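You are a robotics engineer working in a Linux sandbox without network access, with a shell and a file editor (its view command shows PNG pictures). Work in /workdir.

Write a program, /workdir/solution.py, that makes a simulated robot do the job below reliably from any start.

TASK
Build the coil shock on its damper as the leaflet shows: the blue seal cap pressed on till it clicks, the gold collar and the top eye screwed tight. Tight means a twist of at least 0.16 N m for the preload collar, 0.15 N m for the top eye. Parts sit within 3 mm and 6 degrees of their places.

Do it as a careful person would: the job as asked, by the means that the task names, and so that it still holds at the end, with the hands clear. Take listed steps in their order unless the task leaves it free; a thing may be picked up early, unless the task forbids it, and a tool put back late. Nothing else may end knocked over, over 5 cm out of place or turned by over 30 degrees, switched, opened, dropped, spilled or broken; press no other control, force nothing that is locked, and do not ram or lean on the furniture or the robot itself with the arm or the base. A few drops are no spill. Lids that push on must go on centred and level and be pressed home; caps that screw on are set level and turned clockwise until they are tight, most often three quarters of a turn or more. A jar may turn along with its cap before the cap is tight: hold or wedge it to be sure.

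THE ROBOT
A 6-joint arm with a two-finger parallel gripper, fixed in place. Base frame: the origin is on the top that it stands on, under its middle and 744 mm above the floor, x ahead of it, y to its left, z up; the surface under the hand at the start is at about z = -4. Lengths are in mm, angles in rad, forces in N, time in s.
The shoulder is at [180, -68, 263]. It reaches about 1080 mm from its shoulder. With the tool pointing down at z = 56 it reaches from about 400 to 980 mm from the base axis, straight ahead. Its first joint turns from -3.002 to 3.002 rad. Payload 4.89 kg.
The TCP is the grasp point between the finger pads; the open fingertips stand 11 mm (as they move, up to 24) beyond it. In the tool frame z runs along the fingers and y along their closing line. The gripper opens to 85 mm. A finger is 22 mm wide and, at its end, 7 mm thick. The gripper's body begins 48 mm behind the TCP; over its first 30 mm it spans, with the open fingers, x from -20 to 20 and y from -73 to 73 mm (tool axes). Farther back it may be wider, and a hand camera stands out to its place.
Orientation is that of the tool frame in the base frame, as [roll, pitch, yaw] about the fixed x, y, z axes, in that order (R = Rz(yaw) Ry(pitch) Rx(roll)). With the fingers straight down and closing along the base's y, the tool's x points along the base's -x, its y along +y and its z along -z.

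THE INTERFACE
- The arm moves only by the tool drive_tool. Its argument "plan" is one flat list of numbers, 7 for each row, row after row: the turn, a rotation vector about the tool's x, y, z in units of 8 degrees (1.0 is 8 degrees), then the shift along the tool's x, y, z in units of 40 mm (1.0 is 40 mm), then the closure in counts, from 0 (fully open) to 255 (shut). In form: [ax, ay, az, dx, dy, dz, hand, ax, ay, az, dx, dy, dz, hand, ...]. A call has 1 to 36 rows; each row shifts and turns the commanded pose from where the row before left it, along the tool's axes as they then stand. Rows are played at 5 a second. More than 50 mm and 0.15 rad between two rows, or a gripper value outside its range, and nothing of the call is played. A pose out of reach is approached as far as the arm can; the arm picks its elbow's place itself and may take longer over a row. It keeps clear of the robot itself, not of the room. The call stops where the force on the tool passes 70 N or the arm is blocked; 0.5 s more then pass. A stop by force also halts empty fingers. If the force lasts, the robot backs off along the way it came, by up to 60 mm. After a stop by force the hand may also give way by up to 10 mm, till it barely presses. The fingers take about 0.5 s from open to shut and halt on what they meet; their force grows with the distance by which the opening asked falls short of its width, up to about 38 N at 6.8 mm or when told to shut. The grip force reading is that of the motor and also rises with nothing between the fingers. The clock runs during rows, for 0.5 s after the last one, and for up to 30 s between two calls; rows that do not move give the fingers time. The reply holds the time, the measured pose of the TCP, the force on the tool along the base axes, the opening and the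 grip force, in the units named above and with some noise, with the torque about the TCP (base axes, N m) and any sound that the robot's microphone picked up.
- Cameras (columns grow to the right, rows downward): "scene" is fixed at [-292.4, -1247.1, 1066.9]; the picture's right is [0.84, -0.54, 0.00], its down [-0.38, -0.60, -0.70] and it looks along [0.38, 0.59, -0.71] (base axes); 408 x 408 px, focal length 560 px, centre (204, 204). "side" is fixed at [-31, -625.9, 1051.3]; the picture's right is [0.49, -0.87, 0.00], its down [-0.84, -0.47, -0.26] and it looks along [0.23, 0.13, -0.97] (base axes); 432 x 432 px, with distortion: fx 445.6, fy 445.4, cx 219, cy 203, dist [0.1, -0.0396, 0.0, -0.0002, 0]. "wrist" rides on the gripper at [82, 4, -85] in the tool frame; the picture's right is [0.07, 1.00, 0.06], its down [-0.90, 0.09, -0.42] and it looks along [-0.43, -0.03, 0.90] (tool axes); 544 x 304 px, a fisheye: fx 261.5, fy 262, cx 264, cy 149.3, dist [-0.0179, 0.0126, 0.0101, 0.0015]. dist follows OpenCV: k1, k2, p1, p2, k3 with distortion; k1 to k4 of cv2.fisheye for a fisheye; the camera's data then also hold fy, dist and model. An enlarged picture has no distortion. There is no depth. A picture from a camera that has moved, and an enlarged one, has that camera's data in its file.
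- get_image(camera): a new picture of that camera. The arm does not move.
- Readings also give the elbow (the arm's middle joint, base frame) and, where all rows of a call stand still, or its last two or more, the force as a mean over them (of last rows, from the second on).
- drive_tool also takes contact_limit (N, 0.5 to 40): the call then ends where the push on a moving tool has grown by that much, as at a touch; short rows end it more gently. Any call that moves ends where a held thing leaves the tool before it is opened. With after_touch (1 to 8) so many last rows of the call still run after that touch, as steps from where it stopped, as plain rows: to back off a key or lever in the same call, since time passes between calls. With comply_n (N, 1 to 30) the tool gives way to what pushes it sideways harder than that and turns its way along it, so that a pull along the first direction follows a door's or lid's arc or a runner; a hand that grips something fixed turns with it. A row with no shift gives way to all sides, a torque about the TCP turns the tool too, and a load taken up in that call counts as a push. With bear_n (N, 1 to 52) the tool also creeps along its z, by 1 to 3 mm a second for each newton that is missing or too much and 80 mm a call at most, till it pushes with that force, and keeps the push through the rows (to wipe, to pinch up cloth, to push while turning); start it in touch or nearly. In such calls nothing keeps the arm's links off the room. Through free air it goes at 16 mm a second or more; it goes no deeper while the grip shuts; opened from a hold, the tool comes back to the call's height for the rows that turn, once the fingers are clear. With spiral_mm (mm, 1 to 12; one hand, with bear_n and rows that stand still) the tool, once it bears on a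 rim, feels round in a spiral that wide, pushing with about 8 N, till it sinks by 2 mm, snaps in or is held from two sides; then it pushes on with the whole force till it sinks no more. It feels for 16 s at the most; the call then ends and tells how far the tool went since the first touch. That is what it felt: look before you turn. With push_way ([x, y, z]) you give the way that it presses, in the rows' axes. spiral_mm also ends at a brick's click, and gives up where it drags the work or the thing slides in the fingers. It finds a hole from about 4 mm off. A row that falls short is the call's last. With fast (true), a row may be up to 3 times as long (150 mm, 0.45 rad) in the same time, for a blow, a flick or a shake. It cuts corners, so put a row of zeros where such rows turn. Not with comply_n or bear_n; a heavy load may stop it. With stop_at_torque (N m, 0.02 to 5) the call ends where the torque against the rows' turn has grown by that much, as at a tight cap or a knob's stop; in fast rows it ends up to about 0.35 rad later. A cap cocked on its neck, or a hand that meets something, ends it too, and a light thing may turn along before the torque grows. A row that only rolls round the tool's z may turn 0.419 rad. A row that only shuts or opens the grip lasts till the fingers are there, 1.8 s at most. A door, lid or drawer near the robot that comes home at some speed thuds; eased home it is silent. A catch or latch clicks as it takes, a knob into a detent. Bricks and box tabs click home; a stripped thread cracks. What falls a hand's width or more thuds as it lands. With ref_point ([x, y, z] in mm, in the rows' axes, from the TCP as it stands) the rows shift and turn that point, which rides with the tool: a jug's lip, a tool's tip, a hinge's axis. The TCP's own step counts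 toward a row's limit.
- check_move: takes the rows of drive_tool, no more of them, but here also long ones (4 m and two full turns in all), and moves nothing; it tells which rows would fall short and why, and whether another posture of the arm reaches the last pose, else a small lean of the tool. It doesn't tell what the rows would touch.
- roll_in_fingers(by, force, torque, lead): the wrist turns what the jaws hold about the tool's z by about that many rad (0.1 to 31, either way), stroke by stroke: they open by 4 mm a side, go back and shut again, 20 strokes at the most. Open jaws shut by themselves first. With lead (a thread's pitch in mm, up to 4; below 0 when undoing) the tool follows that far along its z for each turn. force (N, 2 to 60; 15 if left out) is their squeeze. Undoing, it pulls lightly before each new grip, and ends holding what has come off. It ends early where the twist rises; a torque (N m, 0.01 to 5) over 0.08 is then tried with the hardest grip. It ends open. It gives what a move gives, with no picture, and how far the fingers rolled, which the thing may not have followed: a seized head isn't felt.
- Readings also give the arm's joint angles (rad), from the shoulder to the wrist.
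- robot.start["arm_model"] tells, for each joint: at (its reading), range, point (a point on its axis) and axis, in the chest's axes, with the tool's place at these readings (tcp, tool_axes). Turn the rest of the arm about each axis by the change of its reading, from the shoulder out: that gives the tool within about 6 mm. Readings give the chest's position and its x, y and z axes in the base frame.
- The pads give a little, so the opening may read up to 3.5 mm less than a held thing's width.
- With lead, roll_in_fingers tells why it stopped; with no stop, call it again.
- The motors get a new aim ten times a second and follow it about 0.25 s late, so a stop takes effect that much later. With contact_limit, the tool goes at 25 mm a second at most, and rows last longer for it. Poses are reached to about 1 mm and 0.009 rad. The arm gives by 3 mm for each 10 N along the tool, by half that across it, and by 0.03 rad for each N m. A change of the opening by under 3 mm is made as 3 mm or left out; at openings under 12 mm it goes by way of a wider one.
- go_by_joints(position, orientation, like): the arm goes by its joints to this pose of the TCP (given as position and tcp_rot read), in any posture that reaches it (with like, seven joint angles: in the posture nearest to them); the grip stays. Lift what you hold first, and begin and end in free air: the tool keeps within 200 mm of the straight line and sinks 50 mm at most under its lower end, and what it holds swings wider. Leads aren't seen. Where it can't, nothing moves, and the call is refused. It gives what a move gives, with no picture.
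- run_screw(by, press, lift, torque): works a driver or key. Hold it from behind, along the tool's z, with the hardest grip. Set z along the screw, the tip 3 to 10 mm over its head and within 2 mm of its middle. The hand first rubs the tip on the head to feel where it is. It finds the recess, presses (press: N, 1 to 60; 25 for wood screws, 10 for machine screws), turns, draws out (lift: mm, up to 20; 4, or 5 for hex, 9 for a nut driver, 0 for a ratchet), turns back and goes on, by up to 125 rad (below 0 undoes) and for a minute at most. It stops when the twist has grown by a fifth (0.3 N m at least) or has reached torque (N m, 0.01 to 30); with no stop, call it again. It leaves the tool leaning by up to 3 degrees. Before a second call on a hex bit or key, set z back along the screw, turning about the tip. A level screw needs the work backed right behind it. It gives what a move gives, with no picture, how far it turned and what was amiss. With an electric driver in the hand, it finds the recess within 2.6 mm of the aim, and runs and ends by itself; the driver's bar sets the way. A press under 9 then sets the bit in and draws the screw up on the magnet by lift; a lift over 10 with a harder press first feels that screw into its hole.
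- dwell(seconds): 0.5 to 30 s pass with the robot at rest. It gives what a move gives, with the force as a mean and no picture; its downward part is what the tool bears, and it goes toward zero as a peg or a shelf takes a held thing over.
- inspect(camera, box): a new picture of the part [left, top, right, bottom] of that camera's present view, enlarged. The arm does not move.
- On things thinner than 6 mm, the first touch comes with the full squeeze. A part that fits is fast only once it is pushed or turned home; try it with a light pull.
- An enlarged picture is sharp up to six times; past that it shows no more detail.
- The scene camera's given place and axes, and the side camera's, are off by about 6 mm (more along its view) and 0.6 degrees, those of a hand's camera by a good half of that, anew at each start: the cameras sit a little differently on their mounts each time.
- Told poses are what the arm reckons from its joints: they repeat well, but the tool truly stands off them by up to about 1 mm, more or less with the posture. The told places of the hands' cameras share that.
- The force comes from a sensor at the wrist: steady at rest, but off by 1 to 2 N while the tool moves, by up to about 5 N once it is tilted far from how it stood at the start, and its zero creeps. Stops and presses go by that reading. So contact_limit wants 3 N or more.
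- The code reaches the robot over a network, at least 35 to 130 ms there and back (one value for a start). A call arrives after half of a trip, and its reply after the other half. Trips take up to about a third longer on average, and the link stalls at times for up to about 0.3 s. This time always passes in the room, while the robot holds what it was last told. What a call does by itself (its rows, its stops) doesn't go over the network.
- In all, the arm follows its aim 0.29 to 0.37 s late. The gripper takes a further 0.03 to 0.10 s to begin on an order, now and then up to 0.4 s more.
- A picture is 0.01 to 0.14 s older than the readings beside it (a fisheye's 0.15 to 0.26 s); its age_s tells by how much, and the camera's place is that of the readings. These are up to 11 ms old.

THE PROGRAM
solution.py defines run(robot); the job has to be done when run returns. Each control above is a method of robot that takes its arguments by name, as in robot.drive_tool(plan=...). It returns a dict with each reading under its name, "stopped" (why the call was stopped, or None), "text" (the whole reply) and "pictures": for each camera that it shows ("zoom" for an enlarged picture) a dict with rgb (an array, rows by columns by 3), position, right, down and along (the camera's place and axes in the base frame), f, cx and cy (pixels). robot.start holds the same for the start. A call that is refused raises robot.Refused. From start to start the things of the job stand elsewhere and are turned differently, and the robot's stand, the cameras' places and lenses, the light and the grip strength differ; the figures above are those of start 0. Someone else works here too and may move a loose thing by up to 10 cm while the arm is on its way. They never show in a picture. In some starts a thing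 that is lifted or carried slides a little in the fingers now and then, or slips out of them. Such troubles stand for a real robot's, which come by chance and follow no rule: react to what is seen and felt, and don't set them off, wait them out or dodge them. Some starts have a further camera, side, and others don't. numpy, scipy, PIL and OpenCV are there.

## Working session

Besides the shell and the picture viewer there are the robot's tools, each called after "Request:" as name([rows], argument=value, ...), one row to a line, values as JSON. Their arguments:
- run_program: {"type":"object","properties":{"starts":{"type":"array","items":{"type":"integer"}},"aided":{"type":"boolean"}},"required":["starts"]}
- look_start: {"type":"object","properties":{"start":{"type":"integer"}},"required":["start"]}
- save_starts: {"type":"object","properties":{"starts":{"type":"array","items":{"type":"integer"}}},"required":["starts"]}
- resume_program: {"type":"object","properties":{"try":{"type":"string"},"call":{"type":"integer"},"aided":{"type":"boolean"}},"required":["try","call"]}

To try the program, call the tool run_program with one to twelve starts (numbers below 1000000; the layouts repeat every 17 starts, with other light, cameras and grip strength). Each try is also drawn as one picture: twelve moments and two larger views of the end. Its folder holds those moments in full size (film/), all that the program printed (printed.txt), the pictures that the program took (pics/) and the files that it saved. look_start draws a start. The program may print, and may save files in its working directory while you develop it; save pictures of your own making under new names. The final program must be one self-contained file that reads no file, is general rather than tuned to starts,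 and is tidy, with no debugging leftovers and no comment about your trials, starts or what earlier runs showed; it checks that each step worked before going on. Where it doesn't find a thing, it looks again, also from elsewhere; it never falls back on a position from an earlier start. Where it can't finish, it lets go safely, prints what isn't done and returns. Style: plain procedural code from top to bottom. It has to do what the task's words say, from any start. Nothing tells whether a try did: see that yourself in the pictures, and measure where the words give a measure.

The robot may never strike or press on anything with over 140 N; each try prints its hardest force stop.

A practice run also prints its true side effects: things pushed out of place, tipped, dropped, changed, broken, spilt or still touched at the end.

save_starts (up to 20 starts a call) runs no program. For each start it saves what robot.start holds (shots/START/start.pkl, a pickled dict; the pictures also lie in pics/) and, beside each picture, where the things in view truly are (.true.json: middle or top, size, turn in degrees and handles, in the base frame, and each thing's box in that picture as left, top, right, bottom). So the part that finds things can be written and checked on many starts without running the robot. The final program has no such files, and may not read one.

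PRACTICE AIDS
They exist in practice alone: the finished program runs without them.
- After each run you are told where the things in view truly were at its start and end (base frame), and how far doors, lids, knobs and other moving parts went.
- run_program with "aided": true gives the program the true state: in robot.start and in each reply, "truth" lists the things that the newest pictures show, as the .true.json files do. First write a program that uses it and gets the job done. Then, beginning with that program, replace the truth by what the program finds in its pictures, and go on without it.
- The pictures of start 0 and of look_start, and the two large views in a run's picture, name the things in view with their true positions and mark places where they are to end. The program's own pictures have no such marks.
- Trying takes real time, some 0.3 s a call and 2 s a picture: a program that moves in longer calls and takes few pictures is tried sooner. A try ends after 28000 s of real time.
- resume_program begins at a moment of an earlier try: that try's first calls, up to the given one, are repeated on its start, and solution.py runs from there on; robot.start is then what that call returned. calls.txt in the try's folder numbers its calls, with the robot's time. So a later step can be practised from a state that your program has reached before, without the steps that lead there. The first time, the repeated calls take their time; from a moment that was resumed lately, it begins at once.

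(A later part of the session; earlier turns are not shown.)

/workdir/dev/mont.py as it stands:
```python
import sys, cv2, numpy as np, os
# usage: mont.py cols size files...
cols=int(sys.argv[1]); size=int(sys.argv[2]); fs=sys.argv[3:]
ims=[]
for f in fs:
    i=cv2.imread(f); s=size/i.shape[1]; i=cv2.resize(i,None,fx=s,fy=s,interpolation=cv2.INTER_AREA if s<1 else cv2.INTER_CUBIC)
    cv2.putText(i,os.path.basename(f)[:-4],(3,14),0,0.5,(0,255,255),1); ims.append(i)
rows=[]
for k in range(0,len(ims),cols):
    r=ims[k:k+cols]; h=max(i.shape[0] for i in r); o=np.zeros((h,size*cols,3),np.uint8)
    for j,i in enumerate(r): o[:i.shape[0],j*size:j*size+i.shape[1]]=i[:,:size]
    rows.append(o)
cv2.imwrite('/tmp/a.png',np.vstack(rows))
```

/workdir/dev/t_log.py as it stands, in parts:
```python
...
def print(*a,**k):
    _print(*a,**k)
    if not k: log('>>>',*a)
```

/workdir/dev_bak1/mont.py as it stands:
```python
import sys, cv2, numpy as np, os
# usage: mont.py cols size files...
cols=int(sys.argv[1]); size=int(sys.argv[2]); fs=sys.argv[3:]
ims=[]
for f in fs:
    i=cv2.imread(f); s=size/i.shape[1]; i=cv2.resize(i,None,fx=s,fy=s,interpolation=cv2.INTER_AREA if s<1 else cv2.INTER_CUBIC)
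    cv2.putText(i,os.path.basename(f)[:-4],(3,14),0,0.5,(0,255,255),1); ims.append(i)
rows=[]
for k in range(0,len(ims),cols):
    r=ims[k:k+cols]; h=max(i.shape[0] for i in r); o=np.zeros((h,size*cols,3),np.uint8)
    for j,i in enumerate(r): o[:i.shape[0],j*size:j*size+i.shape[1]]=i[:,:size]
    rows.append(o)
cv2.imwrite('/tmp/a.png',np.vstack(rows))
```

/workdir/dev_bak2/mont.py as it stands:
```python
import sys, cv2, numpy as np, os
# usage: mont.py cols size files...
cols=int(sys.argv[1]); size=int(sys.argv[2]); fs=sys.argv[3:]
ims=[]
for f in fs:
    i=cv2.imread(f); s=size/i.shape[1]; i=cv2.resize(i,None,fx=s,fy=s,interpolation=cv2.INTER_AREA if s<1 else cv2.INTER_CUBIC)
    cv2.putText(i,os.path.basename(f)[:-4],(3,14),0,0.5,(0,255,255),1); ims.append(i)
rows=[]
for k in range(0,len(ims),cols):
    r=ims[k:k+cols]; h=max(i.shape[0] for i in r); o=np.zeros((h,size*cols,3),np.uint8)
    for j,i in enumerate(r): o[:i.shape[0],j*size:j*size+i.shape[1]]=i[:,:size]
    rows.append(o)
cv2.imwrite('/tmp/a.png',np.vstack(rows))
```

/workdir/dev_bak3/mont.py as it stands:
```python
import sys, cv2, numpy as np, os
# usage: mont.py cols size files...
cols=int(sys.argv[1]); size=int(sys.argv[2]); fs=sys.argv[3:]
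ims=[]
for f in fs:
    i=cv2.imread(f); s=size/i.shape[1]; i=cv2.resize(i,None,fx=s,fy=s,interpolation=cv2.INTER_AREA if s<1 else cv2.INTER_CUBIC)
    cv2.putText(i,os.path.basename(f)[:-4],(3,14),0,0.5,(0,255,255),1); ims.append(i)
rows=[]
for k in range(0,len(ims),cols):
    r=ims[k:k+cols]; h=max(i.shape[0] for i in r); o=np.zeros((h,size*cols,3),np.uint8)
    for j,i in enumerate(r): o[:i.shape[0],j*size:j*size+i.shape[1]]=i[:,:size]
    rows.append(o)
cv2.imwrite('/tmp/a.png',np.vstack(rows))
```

```bash
cd /workdir; for s in 48 68 45; do echo == $s; awk '/INSTALL 8/{f=1} /INSTALL 9/{f=0} f' runs/034_start$s/log.txt | grep "} sight_on\|} lower\|>>>\|} press\|fit fit_on" | sed 's/  */ /g' | cut -c1-190 | head -22; done
```

```text
== 48
 1118 #823 } lower_onto_rod -> True landed 3.8 F [-0.3, 0.0, 1.4]
 1124 #829 fit fit_on_damper <[ 143.8 -517.9 163.8] ax[0.01, 0.0, 1.0] score=0.43 f116>
 1124 #829 fit fit_on_damper <[ 143.9 -518.4 164.8] ax[0.06, 0.11, 0.99] score=0.86 f117>
 1124 #829 } sight_on_damper -> <[ 143.9 -518.4 164.8] ax[0.06, 0.11, 0.99] score=0.86 height=167.58 f117> TRUE [143.0, -518.0, 163.0] yaw -44.0 tilt 8
 1150 #845 } press_home -> None head -0 lean 40 gap 24.8
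 1153 #849 fit fit_on_damper <[ 143.5 -517.9 162.2] ax[0.01, 0.0, 1.0] score=0.42 f118>
 1153 #849 fit fit_on_damper <[ 143.5 -518.4 163.4] ax[0.06, 0.11, 0.99] score=0.88 f119>
 1153 #849 } sight_on_damper -> <[ 143.5 -518.4 163.4] ax[0.06, 0.11, 0.99] score=0.88 height=166.25 f119> TRUE [143.0, -518.0, 163.0] yaw -44.0 tilt 8
 1167 #856 >>> Trouble: the fingers missed the spring retainer on the damper.
 1175 #863 fit fit_on_damper <[ 143.9 -517.5 161.7] ax[0.0, 0.01, 1.0] score=0.42 f120>
 1175 #863 fit fit_on_damper <[ 144.4 -518. 163.6] ax[0.04, 0.14, 0.99] score=0.90 f121>
 1175 #863 } sight_on_damper -> <[ 144.4 -518. 163.6] ax[0.04, 0.14, 0.99] score=0.90 height=166.42 f121> TRUE [144.0, -518.0, 163.0] yaw -47.0 tilt 9
 1198 #876 } press_home -> None head 0 lean 40 gap 25.5
 1202 #880 fit fit_on_damper <[ 143.6 -517.8 163.4] ax[-0.0, 0.0, 1.0] score=0.44 f122>
 1202 #880 fit fit_on_damper <[ 143.7 -518.2 163.7] ax[0.03, 0.14, 0.99] score=0.88 f123>
 1202 #880 } sight_on_damper -> <[ 143.7 -518.2 163.7] ax[0.03, 0.14, 0.99] score=0.88 height=166.49 f123> TRUE [144.0, -518.0, 163.0] yaw -47.0 tilt 9
 1215 #887 >>> Trouble: the fingers missed the spring retainer on the damper.
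 1223 #894 fit fit_on_damper <[ 144.1 -517.6 163.1] ax[0.0, 0.0, 1.0] score=0.40 f124>
 1223 #894 fit fit_on_damper <[ 144.3 -517.9 163. ] ax[0.04, 0.12, 0.99] score=0.90 f125>
 1223 #894 } sight_on_damper -> <[ 144.3 -517.9 163. ] ax[0.04, 0.12, 0.99] score=0.90 height=165.79 f125> TRUE [143.0, -518.0, 163.0] yaw -51.0 tilt 7
 1248 #908 } press_home -> None head 0 lean 40 gap 25.5
 1251 #912 fit fit_on_damper <[ 143.7 -517.9 162.1] ax[0.0, 0.0, 1.0] score=0.44 f126>
== 68
 1193 #788 } lower_onto_rod -> True landed 3.4 F [0.5, -1.1, -1.6]
 1199 #794 fit fit_on_damper <[ 216.1 -451.3 161.4] ax[0.0, 0.01, 1.0] score=0.48 f121>
 1199 #794 fit fit_on_damper <[ 216. -451.1 162.1] ax[-0.01, 0.12, 0.99] score=0.86 f122>
 1199 #794 } sight_on_damper -> <[ 216. -451.1 162.1] ax[-0.01, 0.12, 0.99] score=0.86 height=166.14 f122> TRUE [216.0, -450.0, 163.0] yaw 150.0 tilt 7
 1222 #807 } press_home -> None head 0 lean 40 gap 24.8
 1226 #811 fit fit_on_damper <[ 216.2 -451.2 161. ] ax[0.0, 0.01, 1.0] score=0.48 f123>
 1226 #811 fit fit_on_damper <[ 216. -451.1 161.3] ax[-0.01, 0.13, 0.99] score=0.90 f124>
 1226 #811 } sight_on_damper -> <[ 216. -451.1 161.3] ax[-0.01, 0.13, 0.99] score=0.90 height=165.28 f124> TRUE [216.0, -450.0, 162.0] yaw 150.0 tilt 7
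 1239 #817 >>> Trouble: the fingers missed the spring retainer on the damper.
 1248 #824 fit fit_on_damper <[ 216.4 -450.5 159.6] ax[-0.01, 0.0, 1.0] score=0.82 f125>
 1248 #824 fit fit_on_damper <[ 215.9 -450. 159. ] ax[-0.01, -0.0, 1.0] score=0.84 f126>
 1248 #824 } sight_on_damper -> <[ 216.4 -450.5 159.6] ax[-0.01, 0.0, 1.0] score=0.82 height=163.63 f125> TRUE [216.0, -450.0, 160.0] yaw 149.0 tilt 0
== 45
 1096 #738 } lower_onto_rod -> True landed 2.5 F [0.9, 1.4, 1.0]
 1103 #744 fit fit_on_damper <[ 393.9 -360.5 168.8] ax[-0.01, 0.0, 1.0] score=0.46 f114>
 1103 #744 fit fit_on_damper <[ 393.9 -360.6 170.7] ax[-0.1, 0.08, 0.99] score=0.88 f115>
 1103 #744 } sight_on_damper -> <[ 393.9 -360.6 170.7] ax[-0.1, 0.08, 0.99] score=0.88 height=165.91 f115> TRUE [393.0, -360.0, 171.0] yaw -95.0 tilt 7
 1126 #756 } press_home -> None head 0 lean 40 gap 25.7
 1129 #760 fit fit_on_damper <[ 393.8 -360.6 168.3] ax[-0.01, 0.0, 1.0] score=0.45 f116>
 1129 #760 fit fit_on_damper <[ 394. -361.1 170.5] ax[-0.1, 0.08, 0.99] score=0.88 f117>
 1129 #760 } sight_on_damper -> <[ 394. -361.1 170.5] ax[-0.1, 0.08, 0.99] score=0.88 height=165.73 f117> TRUE [393.0, -360.0, 171.0] yaw -95.0 tilt 7
 1154 #775 } lower_onto_rod -> True landed 2.8 F [0.7, 1.9, 0.8]
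 1156 #777 } lower_again -> None head 56 lean 32 gap 61.2
 1161 #781 fit fit_on_damper <[ 394.1 -360.5 168.3] ax[-0.0, -0.0, 1.0] score=0.48 f118>
 1161 #781 fit fit_on_damper <[ 394.2 -360.7 170.5] ax[-0.1, 0.07, 0.99] score=0.87 f119>
 1161 #781 } sight_on_damper -> <[ 394.2 -360.7 170.5] ax[-0.1, 0.07, 0.99] score=0.87 height=165.71 f119> TRUE [394.0, -360.0, 171.0] yaw -94.0 tilt 7
 1187 #796 } press_home -> None head -0 lean 40 gap 25.7
 1191 #800 fit fit_on_damper <[ 394.3 -360.4 168.3] ax[-0.0, 0.0, 1.0] score=0.46 f120>
 1191 #800 fit fit_on_damper <[ 394.5 -360.6 170.5] ax[-0.1, 0.07, 0.99] score=0.89 f121>
 1191 #800 } sight_on_damper -> <[ 394.5 -360.6 170.5] ax[-0.1, 0.07, 0.99] score=0.89 height=165.68 f121> TRUE [394.0, -360.0, 171.0] yaw -95.0 tilt 7
 1213 #814 } lower_onto_rod -> True landed 2.8 F [-0.1, 1.0, 1.2]
 1216 #816 } lower_again -> None head -14 lean 32 gap 61.6
 1220 #820 fit fit_on_damper <[ 394.6 -359.9 168. ] ax[-0.0, -0.0, 1.0] score=0.47 f122>
 1220 #820 fit fit_on_damper <[ 394.7 -359.8 170.5] ax[-0.12, 0.04, 0.99] score=0.90 f123>
 1220 #820 } sight_on_damper -> <[ 394.7 -359.8 170.5] ax[-0.12, 0.04, 0.99] score=0.90 height=165.70 f123> TRUE [394.0, -360.0, 171.0] yaw -95.0 tilt 8
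```

```bash
cd /workdir; python3 dev/mont.py 3 420 runs/034_start48/f117.jpg runs/034_start68/f122.jpg runs/034_start45/f115.jpg runs/034_start48/f125.jpg runs/034_start68/f125.jpg runs/034_start45/f123.jpg; for s in 48 68 45; do echo == $s; awk '/INSTALL 7/{f=1} /INSTALL 9/{f=0} f' runs/034_start$s/log.txt | grep " sink \|bear_down\|} sight_on\|reach_in\| ! \|free_hand ->" | sed 's/  */ /g;s/stopped in row.*commanded pos//' | cut -c1-190 | head -20; done; awk '/INSTALL 8/{f=1} /INSTALL 9/{f=0} f' runs/034_start45/log.txt | grep "} sight_on\|} lower\|>>>\|} press" | sed 's/  */ /g' | cut -c1-190 | tail -9
```

```text
== 48
 1038 #766 sink [-23. -0.2 72.1] 154 4 5 -> True [ 0.3 -0.1] z 153.8
 1042 #769 !  [ 143.7 -522.8 222.8] [0.3, -0.2, -0.8] 47.9
 1042 #769 sink [-23. -0.2 72.1] 146.00 0.60 -> False [-0.6 0.2] z 150.6
 1044 #770 !  [ 143.7 -522.9 222.8] [-0.1, -0.5, -0.8] 47.9
 1044 #770 sink [-23. -0.2 72.1] 146.00 0.60 -> False [-0.6 0.1] z 150.6
 1054 #771 bear_down 4 2 -> None {'spiral_mm': 2} [ 145.4 -522.8 172.5] [-0.3, 0.4, -0.3] {'the tool went since the first touch': [1.7, 0.2, -49.5]}
 1054 #771 sink [-23. -0.2 72.1] 146.00 0.60 -> True [1.1 0.2] z 101.7
 1055 #772 sink [-23. -0.2 72.1] 88.90 4 5 -> True [ 1.5 -0. ] z 88.6
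 1062 #779 !  [ 144.3 -522.5 158.2] [-0.1, -0.1, -1.5] 47.9
 1062 #779 sink [-23. -0.2 72.1] 80.90 0.60 -> False [-0.1 0.5] z 87.8
 1066 #780 ! stopped in row 12: the force on the tool changed by as much as was asked; the commanded po [ 145.1 -521.8 151.8] [-0.2, -0.1, 0.7] 47.9
 1066 #780 sink [-23. -0.2 72.1] 80.90 0.60 -> False [0.7 1.2] z 81.6
 1072 #786 } sight_on_damper -> <[ 144.4 -517.1 119.5] ax[-0.0, 0.0, 1.0] score=0.78 height=123.48 f109> TRUE [144.0, -517.0, 118.0] yaw -36.0 tilt 0
 1108 #816 sink [-5.8 -0. 25.3] 189 4 5 -> True [ 0.1 -0.2] z 188.8
 1112 #818 sink [-5.8 -0. 25.3] 181.00 0.60 -> True [0.1 0. ] z 182.3
 1113 #819 sink [-5.8 -0. 25.3] 164.90 4 5 -> True [-0.4 0.8] z 164.6
 1117 #822 !  [ 144.4 -522.4 185.4] [-0.4, -0.2, 1.6] 46.9
 1117 #822 sink [-5.8 -0. 25.3] 156.90 0.60 -> False [-0.1 -0.5] z 162.7
 1118 #823 !  [ 144.4 -522.5 185.4] [-0.3, 0.0, 1.4] 46.9
 1118 #823 sink [-5.8 -0. 25.3] 156.90 0.60 -> False [-0.1 -0.6] z 162.7
== 68
 1073 #711 sink [-23.7 -0.3 71. ] 154 4 5 -> True [-0.1 -0. ] z 154.2
 1078 #714 sink [-23.7 -0.3 71. ] 146.00 0.60 -> True [0.3 0.5] z 146.5
 1079 #715 !  [ 218.5 -456.3 217. ] [0.7, -1.9, -3.7] 46.4
 1079 #715 sink [-23.7 -0.3 71. ] 88.90 4 5 -> False [0.1 0.1] z 146.5
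 1102 #718 ! stopped in row 32: the force on the tool changed by as much as was asked; the commanded po [ 218.5 -455. 155.4] [0.3, -1.4, -1.9] 46.4
 1102 #718 sink [-23.7 -0.3 71. ] 80.90 0.60 -> False [0.1 1.4] z 85.4
 1104 #719 !  [ 218.5 -454.9 155.6] [0.6, -1.9, -3.7] 46.4
 1104 #719 sink [-23.7 -0.3 71. ] 80.90 0.60 -> False [0.2 1.4] z 85.6
 1110 #725 } sight_on_damper -> <[ 216.1 -448.3 124.4] ax[0.0, 0.02, 1.0] score=0.76 height=128.75 f113> TRUE [217.0, -448.0, 125.0] yaw 155.0 tilt 1
 1119 #729 reach_in [-0.6 0. 14.8] 148.75 0.56 .. -> None head -0 lean 32 gap 64.8
 1128 #736 sink [-33. -0.1 66.4] 146.00 0.60 -> True [-0.3 0.4] z 90.9
 1129 #737 sink [-33. -0.1 66.4] 88.90 4 5 -> True [0.2 0.1] z 88.5
 1134 #740 ! stopped in row 12: the force on the tool changed by as much as was asked; the commanded po [ 219. -458.4 152.6] [0.6, -2.1, -1.8] 46.4
 1134 #740 sink [-33. -0.1 66.4] 80.90 0.60 -> False [-0.1 0.2] z 83.5
 1141 #746 } sight_on_damper -> <[ 216.3 -450.8 120.9] ax[-0.0, -0.0, 1.0] score=0.68 height=125.23 f114> TRUE [216.0, -449.0, 120.0] yaw 155.0 tilt 0
 1177 #776 sink [-5.7 0. 24.6] 189 4 5 -> True [0.1 0.3] z 188.6
 1182 #779 sink [-5.7 0. 24.6] 181.00 0.60 -> True [-0.6 0.1] z 180.9
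 1184 #780 sink [-5.7 0. 24.6] 164.90 4 5 -> True [-0.4 0.1] z 164.8
 1192 #787 !  [ 217.6 -454.3 183.2] [0.6, -1.0, -1.6] 46.0
 1192 #787 sink [-5.7 0. 24.6] 156.90 0.60 -> False [-0.1 0.8] z 162.3
== 45
 1020 #684 sink [-23.3 0.1 73.4] 154 4 5 -> True [-0.3 0.3] z 154.1
 1028 #689 sink [-23.3 0.1 73.4] 146.00 0.60 -> True [-0.1 0.4] z 145.7
 1032 #690 sink [-23.3 0.1 73.4] 88.90 4 5 -> True [-0.5 0.3] z 89.5
 1037 #694 !  [ 397.5 -364.3 158.1] [1.0, 1.5, -0.6] 49.1
 1037 #694 sink [-23.3 0.1 73.4] 80.90 0.60 -> False [-0.8 0.1] z 81.8
 1044 #700 } sight_on_damper -> <[ 393.8 -359.7 125.8] ax[-0.0, 0.0, 1.0] score=0.78 height=123.70 f107> TRUE [393.0, -359.0, 126.0] yaw 28.0 tilt 0
 1077 #727 sink [-5.6 -0.1 25.2] 189 4 5 -> True [-0.2 0.3] z 189.3
 1083 #730 sink [-5.6 -0.1 25.2] 181.00 0.60 -> True [-0. 0.1] z 181.2
 1084 #731 sink [-5.6 -0.1 25.2] 164.90 4 5 -> True [-0.1 0.3] z 165.1
 1089 #735 !  [ 397.3 -362.9 193.5] [0.4, 1.5, 1.1] 50.3
 1089 #735 sink [-5.6 -0.1 25.2] 156.90 0.60 -> False [-0. 0.2] z 163.4
 1090 #736 !  [ 397.3 -363. 193.5] [0.6, 1.6, 1.2] 50.3
 1090 #736 sink [-5.6 -0.1 25.2] 156.90 0.60 -> False [0. 0.2] z 163.4
 1095 #737 ! e i [ 396.6 -363.7 191.3] [1.0, 1.5, 1.0] 49.9
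 1095 #737 bear_down 4 2 -> None {'spiral_mm': 2} [ 396.6 -363.7 191.3] [1.0, 1.5, 1.0] {'the tool went since the first touch': [-0.8, -1.0, -2.0]}
 1096 #738 !  [ 396.6 -363.7 191.3] [0.9, 1.4, 1.0] 49.9
 1096 #738 sink [-5.6 -0.1 25.2] 156.90 0.60 -> False [-0.7 -0.5] z 161.4
 1103 #744 } sight_on_damper -> <[ 393.9 -360.6 170.7] ax[-0.1, 0.08, 0.99] score=0.88 height=165.91 f115> TRUE [393.0, -360.0, 171.0] yaw -95.0 tilt 7
 1114 #750 reach_in [-11. 0. 24.3] 182.31 0.70 .. -> None head 0 lean 40 gap 28.5
 1120 #752 ! stopped in row 16: the force on the tool changed by as much as was asked; the commanded po [ 399.5 -365.4 201.5] [0.9, 1.8, 0.7] 12.5
 1250 #840 } sight_on_damper -> <[ 394.9 -359.7 170.3] ax[-0.12, 0.01, 0.99] score=0.89 height=165.54 f127> TRUE [394.0, -360.0, 171.0] yaw -95.0 tilt 7
 1277 #857 } lower_onto_rod -> True landed 3.2 F [0.7, 1.2, 1.4]
 1280 #859 } lower_again -> None head 56 lean 32 gap 61.2
 1284 #863 } sight_on_damper -> <[ 394.6 -360.1 170.5] ax[-0.12, 0.05, 0.99] score=0.89 height=165.73 f129> TRUE [394.0, -360.0, 171.0] yaw -95.0 tilt 8
 1309 #877 } press_home -> None head -0 lean 40 gap 25.4
 1312 #881 } sight_on_damper -> <[ 394.6 -360.7 170.8] ax[-0.09, 0.08, 0.99] score=0.87 height=166.02 f131> TRUE [394.0, -360.0, 171.0] yaw -96.0 tilt 7
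 1328 #889 } lower_onto_rod -> True landed 0.4 F [0.6, 0.7, 0.6]
 1332 #891 } lower_again -> None head -14 lean 32 gap 61.2
 1335 #895 } sight_on_damper -> <[ 394.7 -360.1 168. ] ax[0.02, -0.0, 1.0] score=0.81 height=163.39 f132> TRUE [394.0, -360.0, 169.0] yaw -96.0 tilt 2
```

View /tmp/a.png

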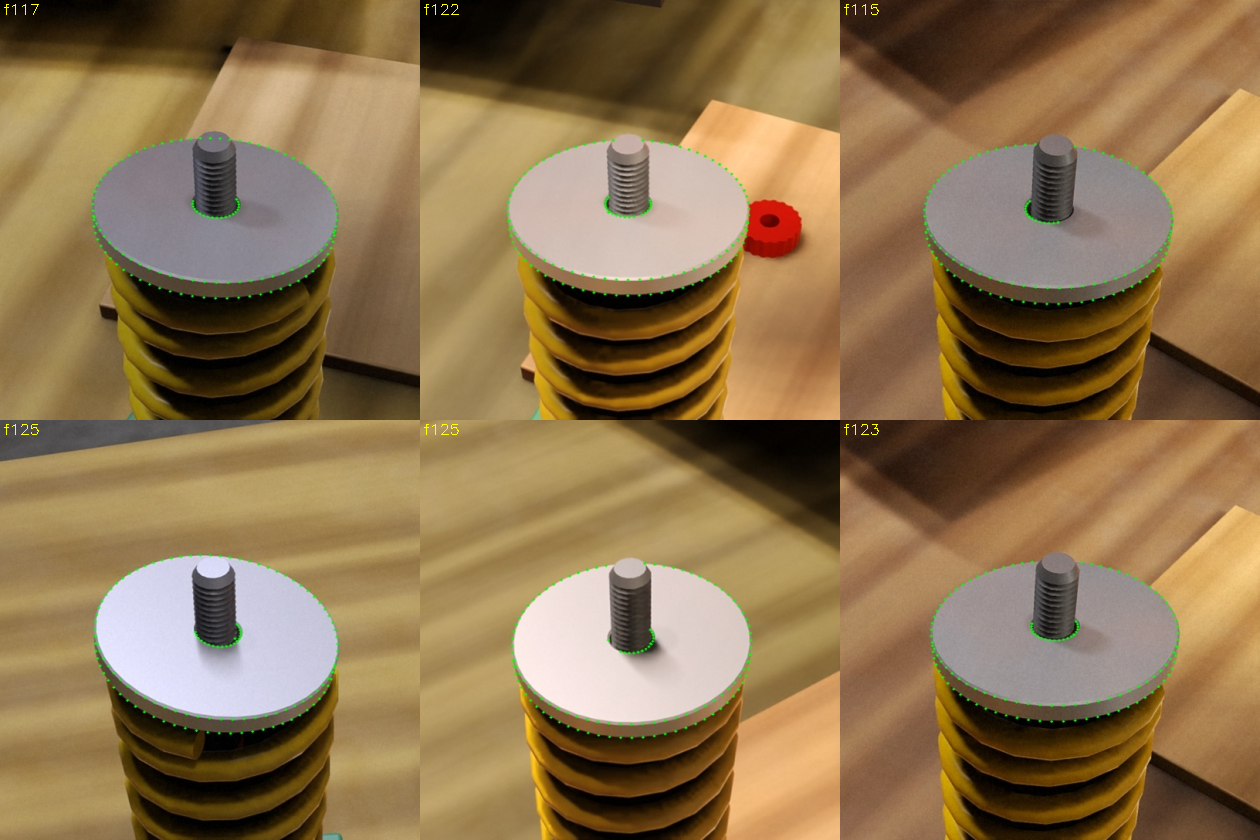

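```bash
cd /workdir; grep "INSTALL" runs/034_start59/log.txt | cut -c1-60 | tr -s ' ' | tr '\n' ';'; echo; for s in 59; do grep " twist \|sight_collar \|} wring\|INSTALL 1" runs/034_start$s/log.txt | grep -v " fit " | sed 's/  */ /g' | cut -c1-100 | head -70; done; echo; for r in runs/034_*; do echo -n "${r#*start}: "; grep "} wring" $r/log.txt | awk '{printf "%s ",$6}'; echo; done
```

```text
 190 #96 === INSTALL 0 preload collar real 458 cpu 82; 1222 #1199 === INSTALL 1 thrust washer real 1399 cpu 96; 1313 #1274 === INSTALL 2 spring seat real 1486 cpu 98; 1387 #1329 === INSTALL 3 seal cap real 1545 cpu 100; 1477 #1395 === INSTALL 4 bump washer real 1627 cpu 102; 1553 #1457 === INSTALL 5 bump stop real 1712 cpu 103; 1621 #1507 === INSTALL 6 dust sleeve real 1779 cpu 104; 1687 #1558 === INSTALL 7 coil spring real 1839 cpu 106; 1756 #1608 === INSTALL 8 spring retainer real 1917 cpu 110; 1811 #1652 === INSTALL 9 rebound ring real 1978 cpu 112; 1858 #1690 === INSTALL 10 top eye real 2038 cpu 113;
 274 #153 twist 3.77 3.00 0.50 -> True head -84 lean 58 gap 48.3
 299 #171 sight_collar 78.86 -> 79.34 
 308 #179 twist 4.08 1.50 0.28 -> False head 74 lean 58 gap 49.6
 311 #183 sight_collar 79.22 -> 79.29 
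 318 #190 twist 4.08 1.50 0.28 -> False head 74 lean 58 gap 49.6
 322 #194 sight_collar 79.17 -> 79.66 
 333 #203 twist 4.08 1.50 0.28 -> False head 44 lean 58 gap 48.8
 336 #207 sight_collar 79.41 -> 78.88 
 344 #213 twist 4.08 1.50 0.28 -> False head 74 lean 58 gap 48.3
 347 #217 sight_collar 78.76 -> 78.79 
 359 #228 twist 4.08 1.50 0.28 -> False head 74 lean 58 gap 48.3
 363 #232 sight_collar 78.67 -> 78.79 
 375 #243 twist 4.08 1.50 0.28 -> False head 74 lean 58 gap 48.3
 378 #247 sight_collar 78.66 -> 78.66 
 384 #252 twist 4.08 1.50 0.28 -> False head 74 lean 58 gap 48.3
 387 #256 sight_collar 78.53 -> 78.63 
 393 #261 twist 4.08 1.50 0.28 -> False head 74 lean 58 gap 48.3
 396 #265 sight_collar 78.50 -> 78.22 
 411 #278 twist 4.08 1.50 0.28 -> False head 45 lean 58 gap 48.3
 415 #282 sight_collar 77.97 -> 77.75 
 427 #292 twist 4.08 1.50 0.28 -> False head 74 lean 59 gap 48.3
 440 #309 } wring -> 0.03 head 68 lean 59 gap 62.7
 442 #312 sight_collar 77.60 -> 77.85 
 452 #321 twist 4.08 1.50 0.28 -> False head 74 lean 58 gap 48.3
 467 #338 } wring -> 0.05 head 68 lean 58 gap 62.7
 469 #341 sight_collar 77.70 -> 78.19 
 481 #352 twist 4.08 1.50 0.28 -> False head 74 lean 58 gap 49.3
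 495 #369 } wring -> 0.04 head 68 lean 58 gap 62.4
 497 #372 sight_collar 78.04 -> 77.00 
 504 #379 twist 4.08 1.50 0.28 -> False head 74 lean 58 gap 49.6
 518 #396 } wring -> 0.03 head 68 lean 58 gap 62.7
 520 #399 sight_collar 76.85 -> 77.32 
 535 #412 twist 4.08 1.50 0.28 -> False head 45 lean 58 gap 49.9
 549 #429 } wring -> 0.07 head 39 lean 58 gap 62.7
 552 #432 sight_collar 77.05 -> 76.66 
 567 #445 twist 4.08 1.50 0.28 -> False head 44 lean 58 gap 49.6
 582 #462 } wring -> 0.06 head 38 lean 58 gap 62.7
 584 #465 sight_collar 76.38 -> 76.28 
 600 #478 twist 4.08 1.50 0.28 -> False head 45 lean 58 gap 48.8
 614 #495 } wring -> 0.06 head 39 lean 58 gap 62.7
 617 #498 sight_collar 76.01 -> 76.80 
 629 #508 twist 4.08 1.50 0.28 -> False head 74 lean 58 gap 48.3
 642 #525 } wring -> 0.02 head 68 lean 58 gap 62.7
 644 #528 sight_collar 76.66 -> 77.16 
 651 #534 twist 4.08 1.50 0.28 -> False head 74 lean 58 gap 49.3
 669 #557 } wring -> -0.03 head 65 lean 58 gap 62.1
 671 #560 sight_collar 77.00 -> 76.29 
 681 #569 twist 4.08 1.50 0.28 -> False head 74 lean 58 gap 49.9
 695 #586 } wring -> 0.04 head 68 lean 58 gap 62.7
 696 #589 sight_collar 76.14 -> 76.57 
 708 #599 twist 4.08 1.50 0.28 -> False head 74 lean 58 gap 49.9
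 722 #616 } wring -> 0.01 head 68 lean 58 gap 62.7
 724 #619 sight_collar 76.42 -> 76.45 
 731 #625 twist 4.08 1.50 0.28 -> False head 74 lean 58 gap 49.3
 744 #642 } wring -> 0.07 head 68 lean 58 gap 62.4
 746 #645 sight_collar 76.30 -> 75.83 
 761 #658 twist 4.08 1.50 0.28 -> False head 44 lean 58 gap 48.3
 776 #675 } wring -> 0.03 head 38 lean 58 gap 62.7
 778 #678 sight_collar 75.56 -> 75.93 
 807 #701 twist 4.08 1.50 0.28 -> True head -83 lean 58 gap 48.3
 815 #705 sight_collar 75.14 -> 74.04 
 825 #713 twist 4.08 1.50 0.28 -> False head 45 lean 58 gap 49.6
 839 #730 } wring -> -0.01 head 39 lean 58 gap 62.4
 842 #733 sight_collar 73.76 -> 75.11 
 848 #739 twist 4.08 1.50 0.28 -> False head 74 lean 58 gap 49.9
 862 #756 } wring -> 0.03 head 68 lean 58 gap 62.7
 864 #759 sight_collar 74.96 -> 74.87 
 870 #764 twist 4.08 1.50 0.28 -> False head 74 lean 58 gap 49.9
 883 #781 } wring -> 0.01 head 68 lean 58 gap 63.2
 885 #784 sight_collar 74.72 -> 74.84 

37: 0.02 0.01 0.33 0.33 0.31 0.31 
44: 0.03 0.47 0.69 0.33 0.36 
45: 0.66 0.51 0.36 0.32 
48: -0.00 -0.01 0.04 0.66 0.57 0.31 0.35 
55: 0.53 0.48 0.33 0.33 
59: 0.03 0.05 0.04 0.03 0.07 0.06 0.06 0.02 -0.03 0.04 0.01 0.07 0.03 -0.01 0.03 0.01 0.05 0.03 -0.01 0.00 0.02 0.19 0.30 0.49 0.45 0.30 0.34 
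60: 0.72 0.83 0.32 0.32 
67: 0.89 0.64 0.37 0.38 
68: 0.76 0.77 0.30 0.31 
69: 0.54 0.69 0.30 0.32 
70: 0.47 0.43 0.31 0.32 
71: 0.56 0.57 0.33 0.31 
```

```bash
cd /workdir; for s in 59 37 48 60; do echo == $s; awk '/INSTALL 0/{f=1} /INSTALL 1 /{f=0} f' runs/034_start$s/log.txt | grep "twist_felt\| twist \|} wring\|torque grew" | awk '/twist_felt/{printf "%s ",$NF;next} /torque grew/{printf "STOP ";next} /wring/{print "W";next} {print "|",$8,$10}' | (if [ $s = 59 ]; then sed -n '1,9p;42,45p;60,80p'; else cat; fi) | cut -c1-140; done
```

```text
== 59
0.39 0.69 0.70 0.59 0.47 0.43 0.38 | True -84
0.15 0.45 | False 74
0.13 0.49 | False 74
0.15 0.41 0.66 | False 44
0.16 STOP | False 74
0.15 0.47 | False 74
0.17 0.46 | False 74
0.13 0.46 | False 74
0.10 STOP | False 74
0.06 0.43 | False 74
0.42 0.40 0.47 0.49 0.48 0.47 W
0.10 0.44 | False 74
0.41 0.46 0.48 0.53 0.50 0.52 0.55 0.56 0.59 0.55 0.64 0.61 0.64 0.64 0.69 0.70 0.69 0.71 0.70 0.72 0.71 0.66 W
0.16 0.63 0.18 W
== 37
0.07 0.00 -0.23 -0.43 -0.35 -0.19 0.09 0.21 0.16 | True -140
-0.04 0.14 0.01 -0.26 -0.42 -0.36 -0.16 0.15 | False -103
-0.02 0.08 0.02 -0.20 -0.40 -0.36 -0.14 0.15 | False -102
0.02 0.05 -0.00 -0.20 -0.37 -0.42 -0.13 | False -74
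-0.06 0.11 -0.03 -0.25 -0.37 -0.36 -0.15 0.11 | False -103
0.11 0.11 0.11 0.13 0.18 0.16 W
0.07 0.10 0.04 -0.24 -0.44 -0.42 -0.21 0.10 | False -104
0.07 0.11 0.15 0.10 0.17 0.14 0.13 W
0.01 0.14 0.01 -0.23 -0.40 -0.36 -0.15 0.25 | False -103
0.10 0.29 0.34 0.33 0.39 0.36 0.40 0.41 0.45 0.27 0.45 0.50 0.16 W
0.12 0.51 0.19 W
== 48
-0.14 0.09 0.21 0.22 0.13 0.25 | True -60
-0.12 -0.01 0.09 0.22 0.25 0.24 0.15 | True -63
-0.20 -0.01 0.14 0.24 0.28 0.28 0.10 | True -64
-0.23 -0.01 0.07 0.25 0.21 0.27 0.25 | True -64
-0.13 -0.04 0.07 0.20 0.31 0.29 0.23 | True -64
-0.29 -0.07 0.13 | False 44
0.11 0.08 0.10 0.11 0.10 0.10 W
-0.20 -0.13 0.16 | False 44
0.14 0.10 0.09 0.13 0.10 0.11 W
-0.18 -0.16 0.06 0.26 | False 15
0.23 0.18 0.23 0.20 0.21 0.18 W
-0.16 -0.12 0.07 0.19 0.27 0.17 0.19 | True -64
-0.10 -0.04 0.22 0.14 STOP | False 8
0.23 0.59 0.84 0.17 W
0.13 0.71 0.14 W
== 60
-0.20 -0.14 -0.02 0.12 0.19 0.15 0.14 | True -80
-0.09 -0.17 -0.12 -0.02 0.15 0.20 0.21 0.07 | True -78
-0.02 -0.11 -0.18 -0.03 0.10 0.14 0.18 0.15 | True -78
-0.12 -0.11 -0.14 0.06 0.20 0.18 0.22 0.15 | True -78
-0.07 -0.10 -0.18 0.04 0.12 0.15 0.14 0.12 | True -78
-0.09 -0.14 -0.20 0.01 0.02 0.08 0.14 0.22 | True -83
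-0.17 -0.10 -0.19 -0.01 0.08 0.17 0.09 0.07 | True -83
-0.11 -0.11 -0.19 -0.02 0.10 0.17 0.16 0.16 | True -83
-0.13 -0.17 -0.16 -0.13 0.04 0.16 0.12 0.13 | True -83
-0.07 -0.05 STOP | False 47
-0.16 0.56 -0.16 W
-0.15 0.65 -0.18 W
```

```bash
cd /workdir; ls runs/034_start55/pics | head -8; ls runs/034_start55/pics | grep -c true; grep "leaflet\| ! " runs/034_start55/log.txt | grep -v "changed by as much\|torque grew" | cut -c1-200; for s in 4 21; do cat shots/$s/pics/*true.json | python3 -c "
import sys,re
s=sys.stdin.read(); i=s.find('shock leaflet'); print(re.sub(r'\s+',' ',s[i:i+260]))"; done
```

```text
000_scene.json
000_scene.png
000_side.json
000_side.png
000_wrist.json
000_wrist.png
003_wrist.json
003_wrist.png
0
     8 #9     find_leaflet  [pic pic pic] -> [[ 44.4 411.5] [-1.  -0.2]] 
   703 #468    ! snap None [293.1 565.7 139.7] [-1.0, -2.4, 12.1] 14.0
   891 #608   !  stopped in row 3: the held thing left the tool; the commanded pose is now the measured one [179.  646.9 161.2] [0.3, -0.4, -0.2] 26.0
  1084 #742    !  stopped in row 2: it sank and bears again, or is held from two sides; the commanded pose i [292.3 563.5 187.4] [-0.1, -1.0, 0.3] 50.0

shock leaflet", "centre": [-48.0, 412.0, 126.0], "size": [420.0, 193.0, 265.0], "yaw": 100.0, "tilt": 0, "foot_top_z": [-7.0, 258.0], "box": [244, 50, 408, 235]}, {"name": "collar board", "centre": [210.0, 769.0, 5.0], "size": [189.0, 241.0, 23.0], "yaw": 116.
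```

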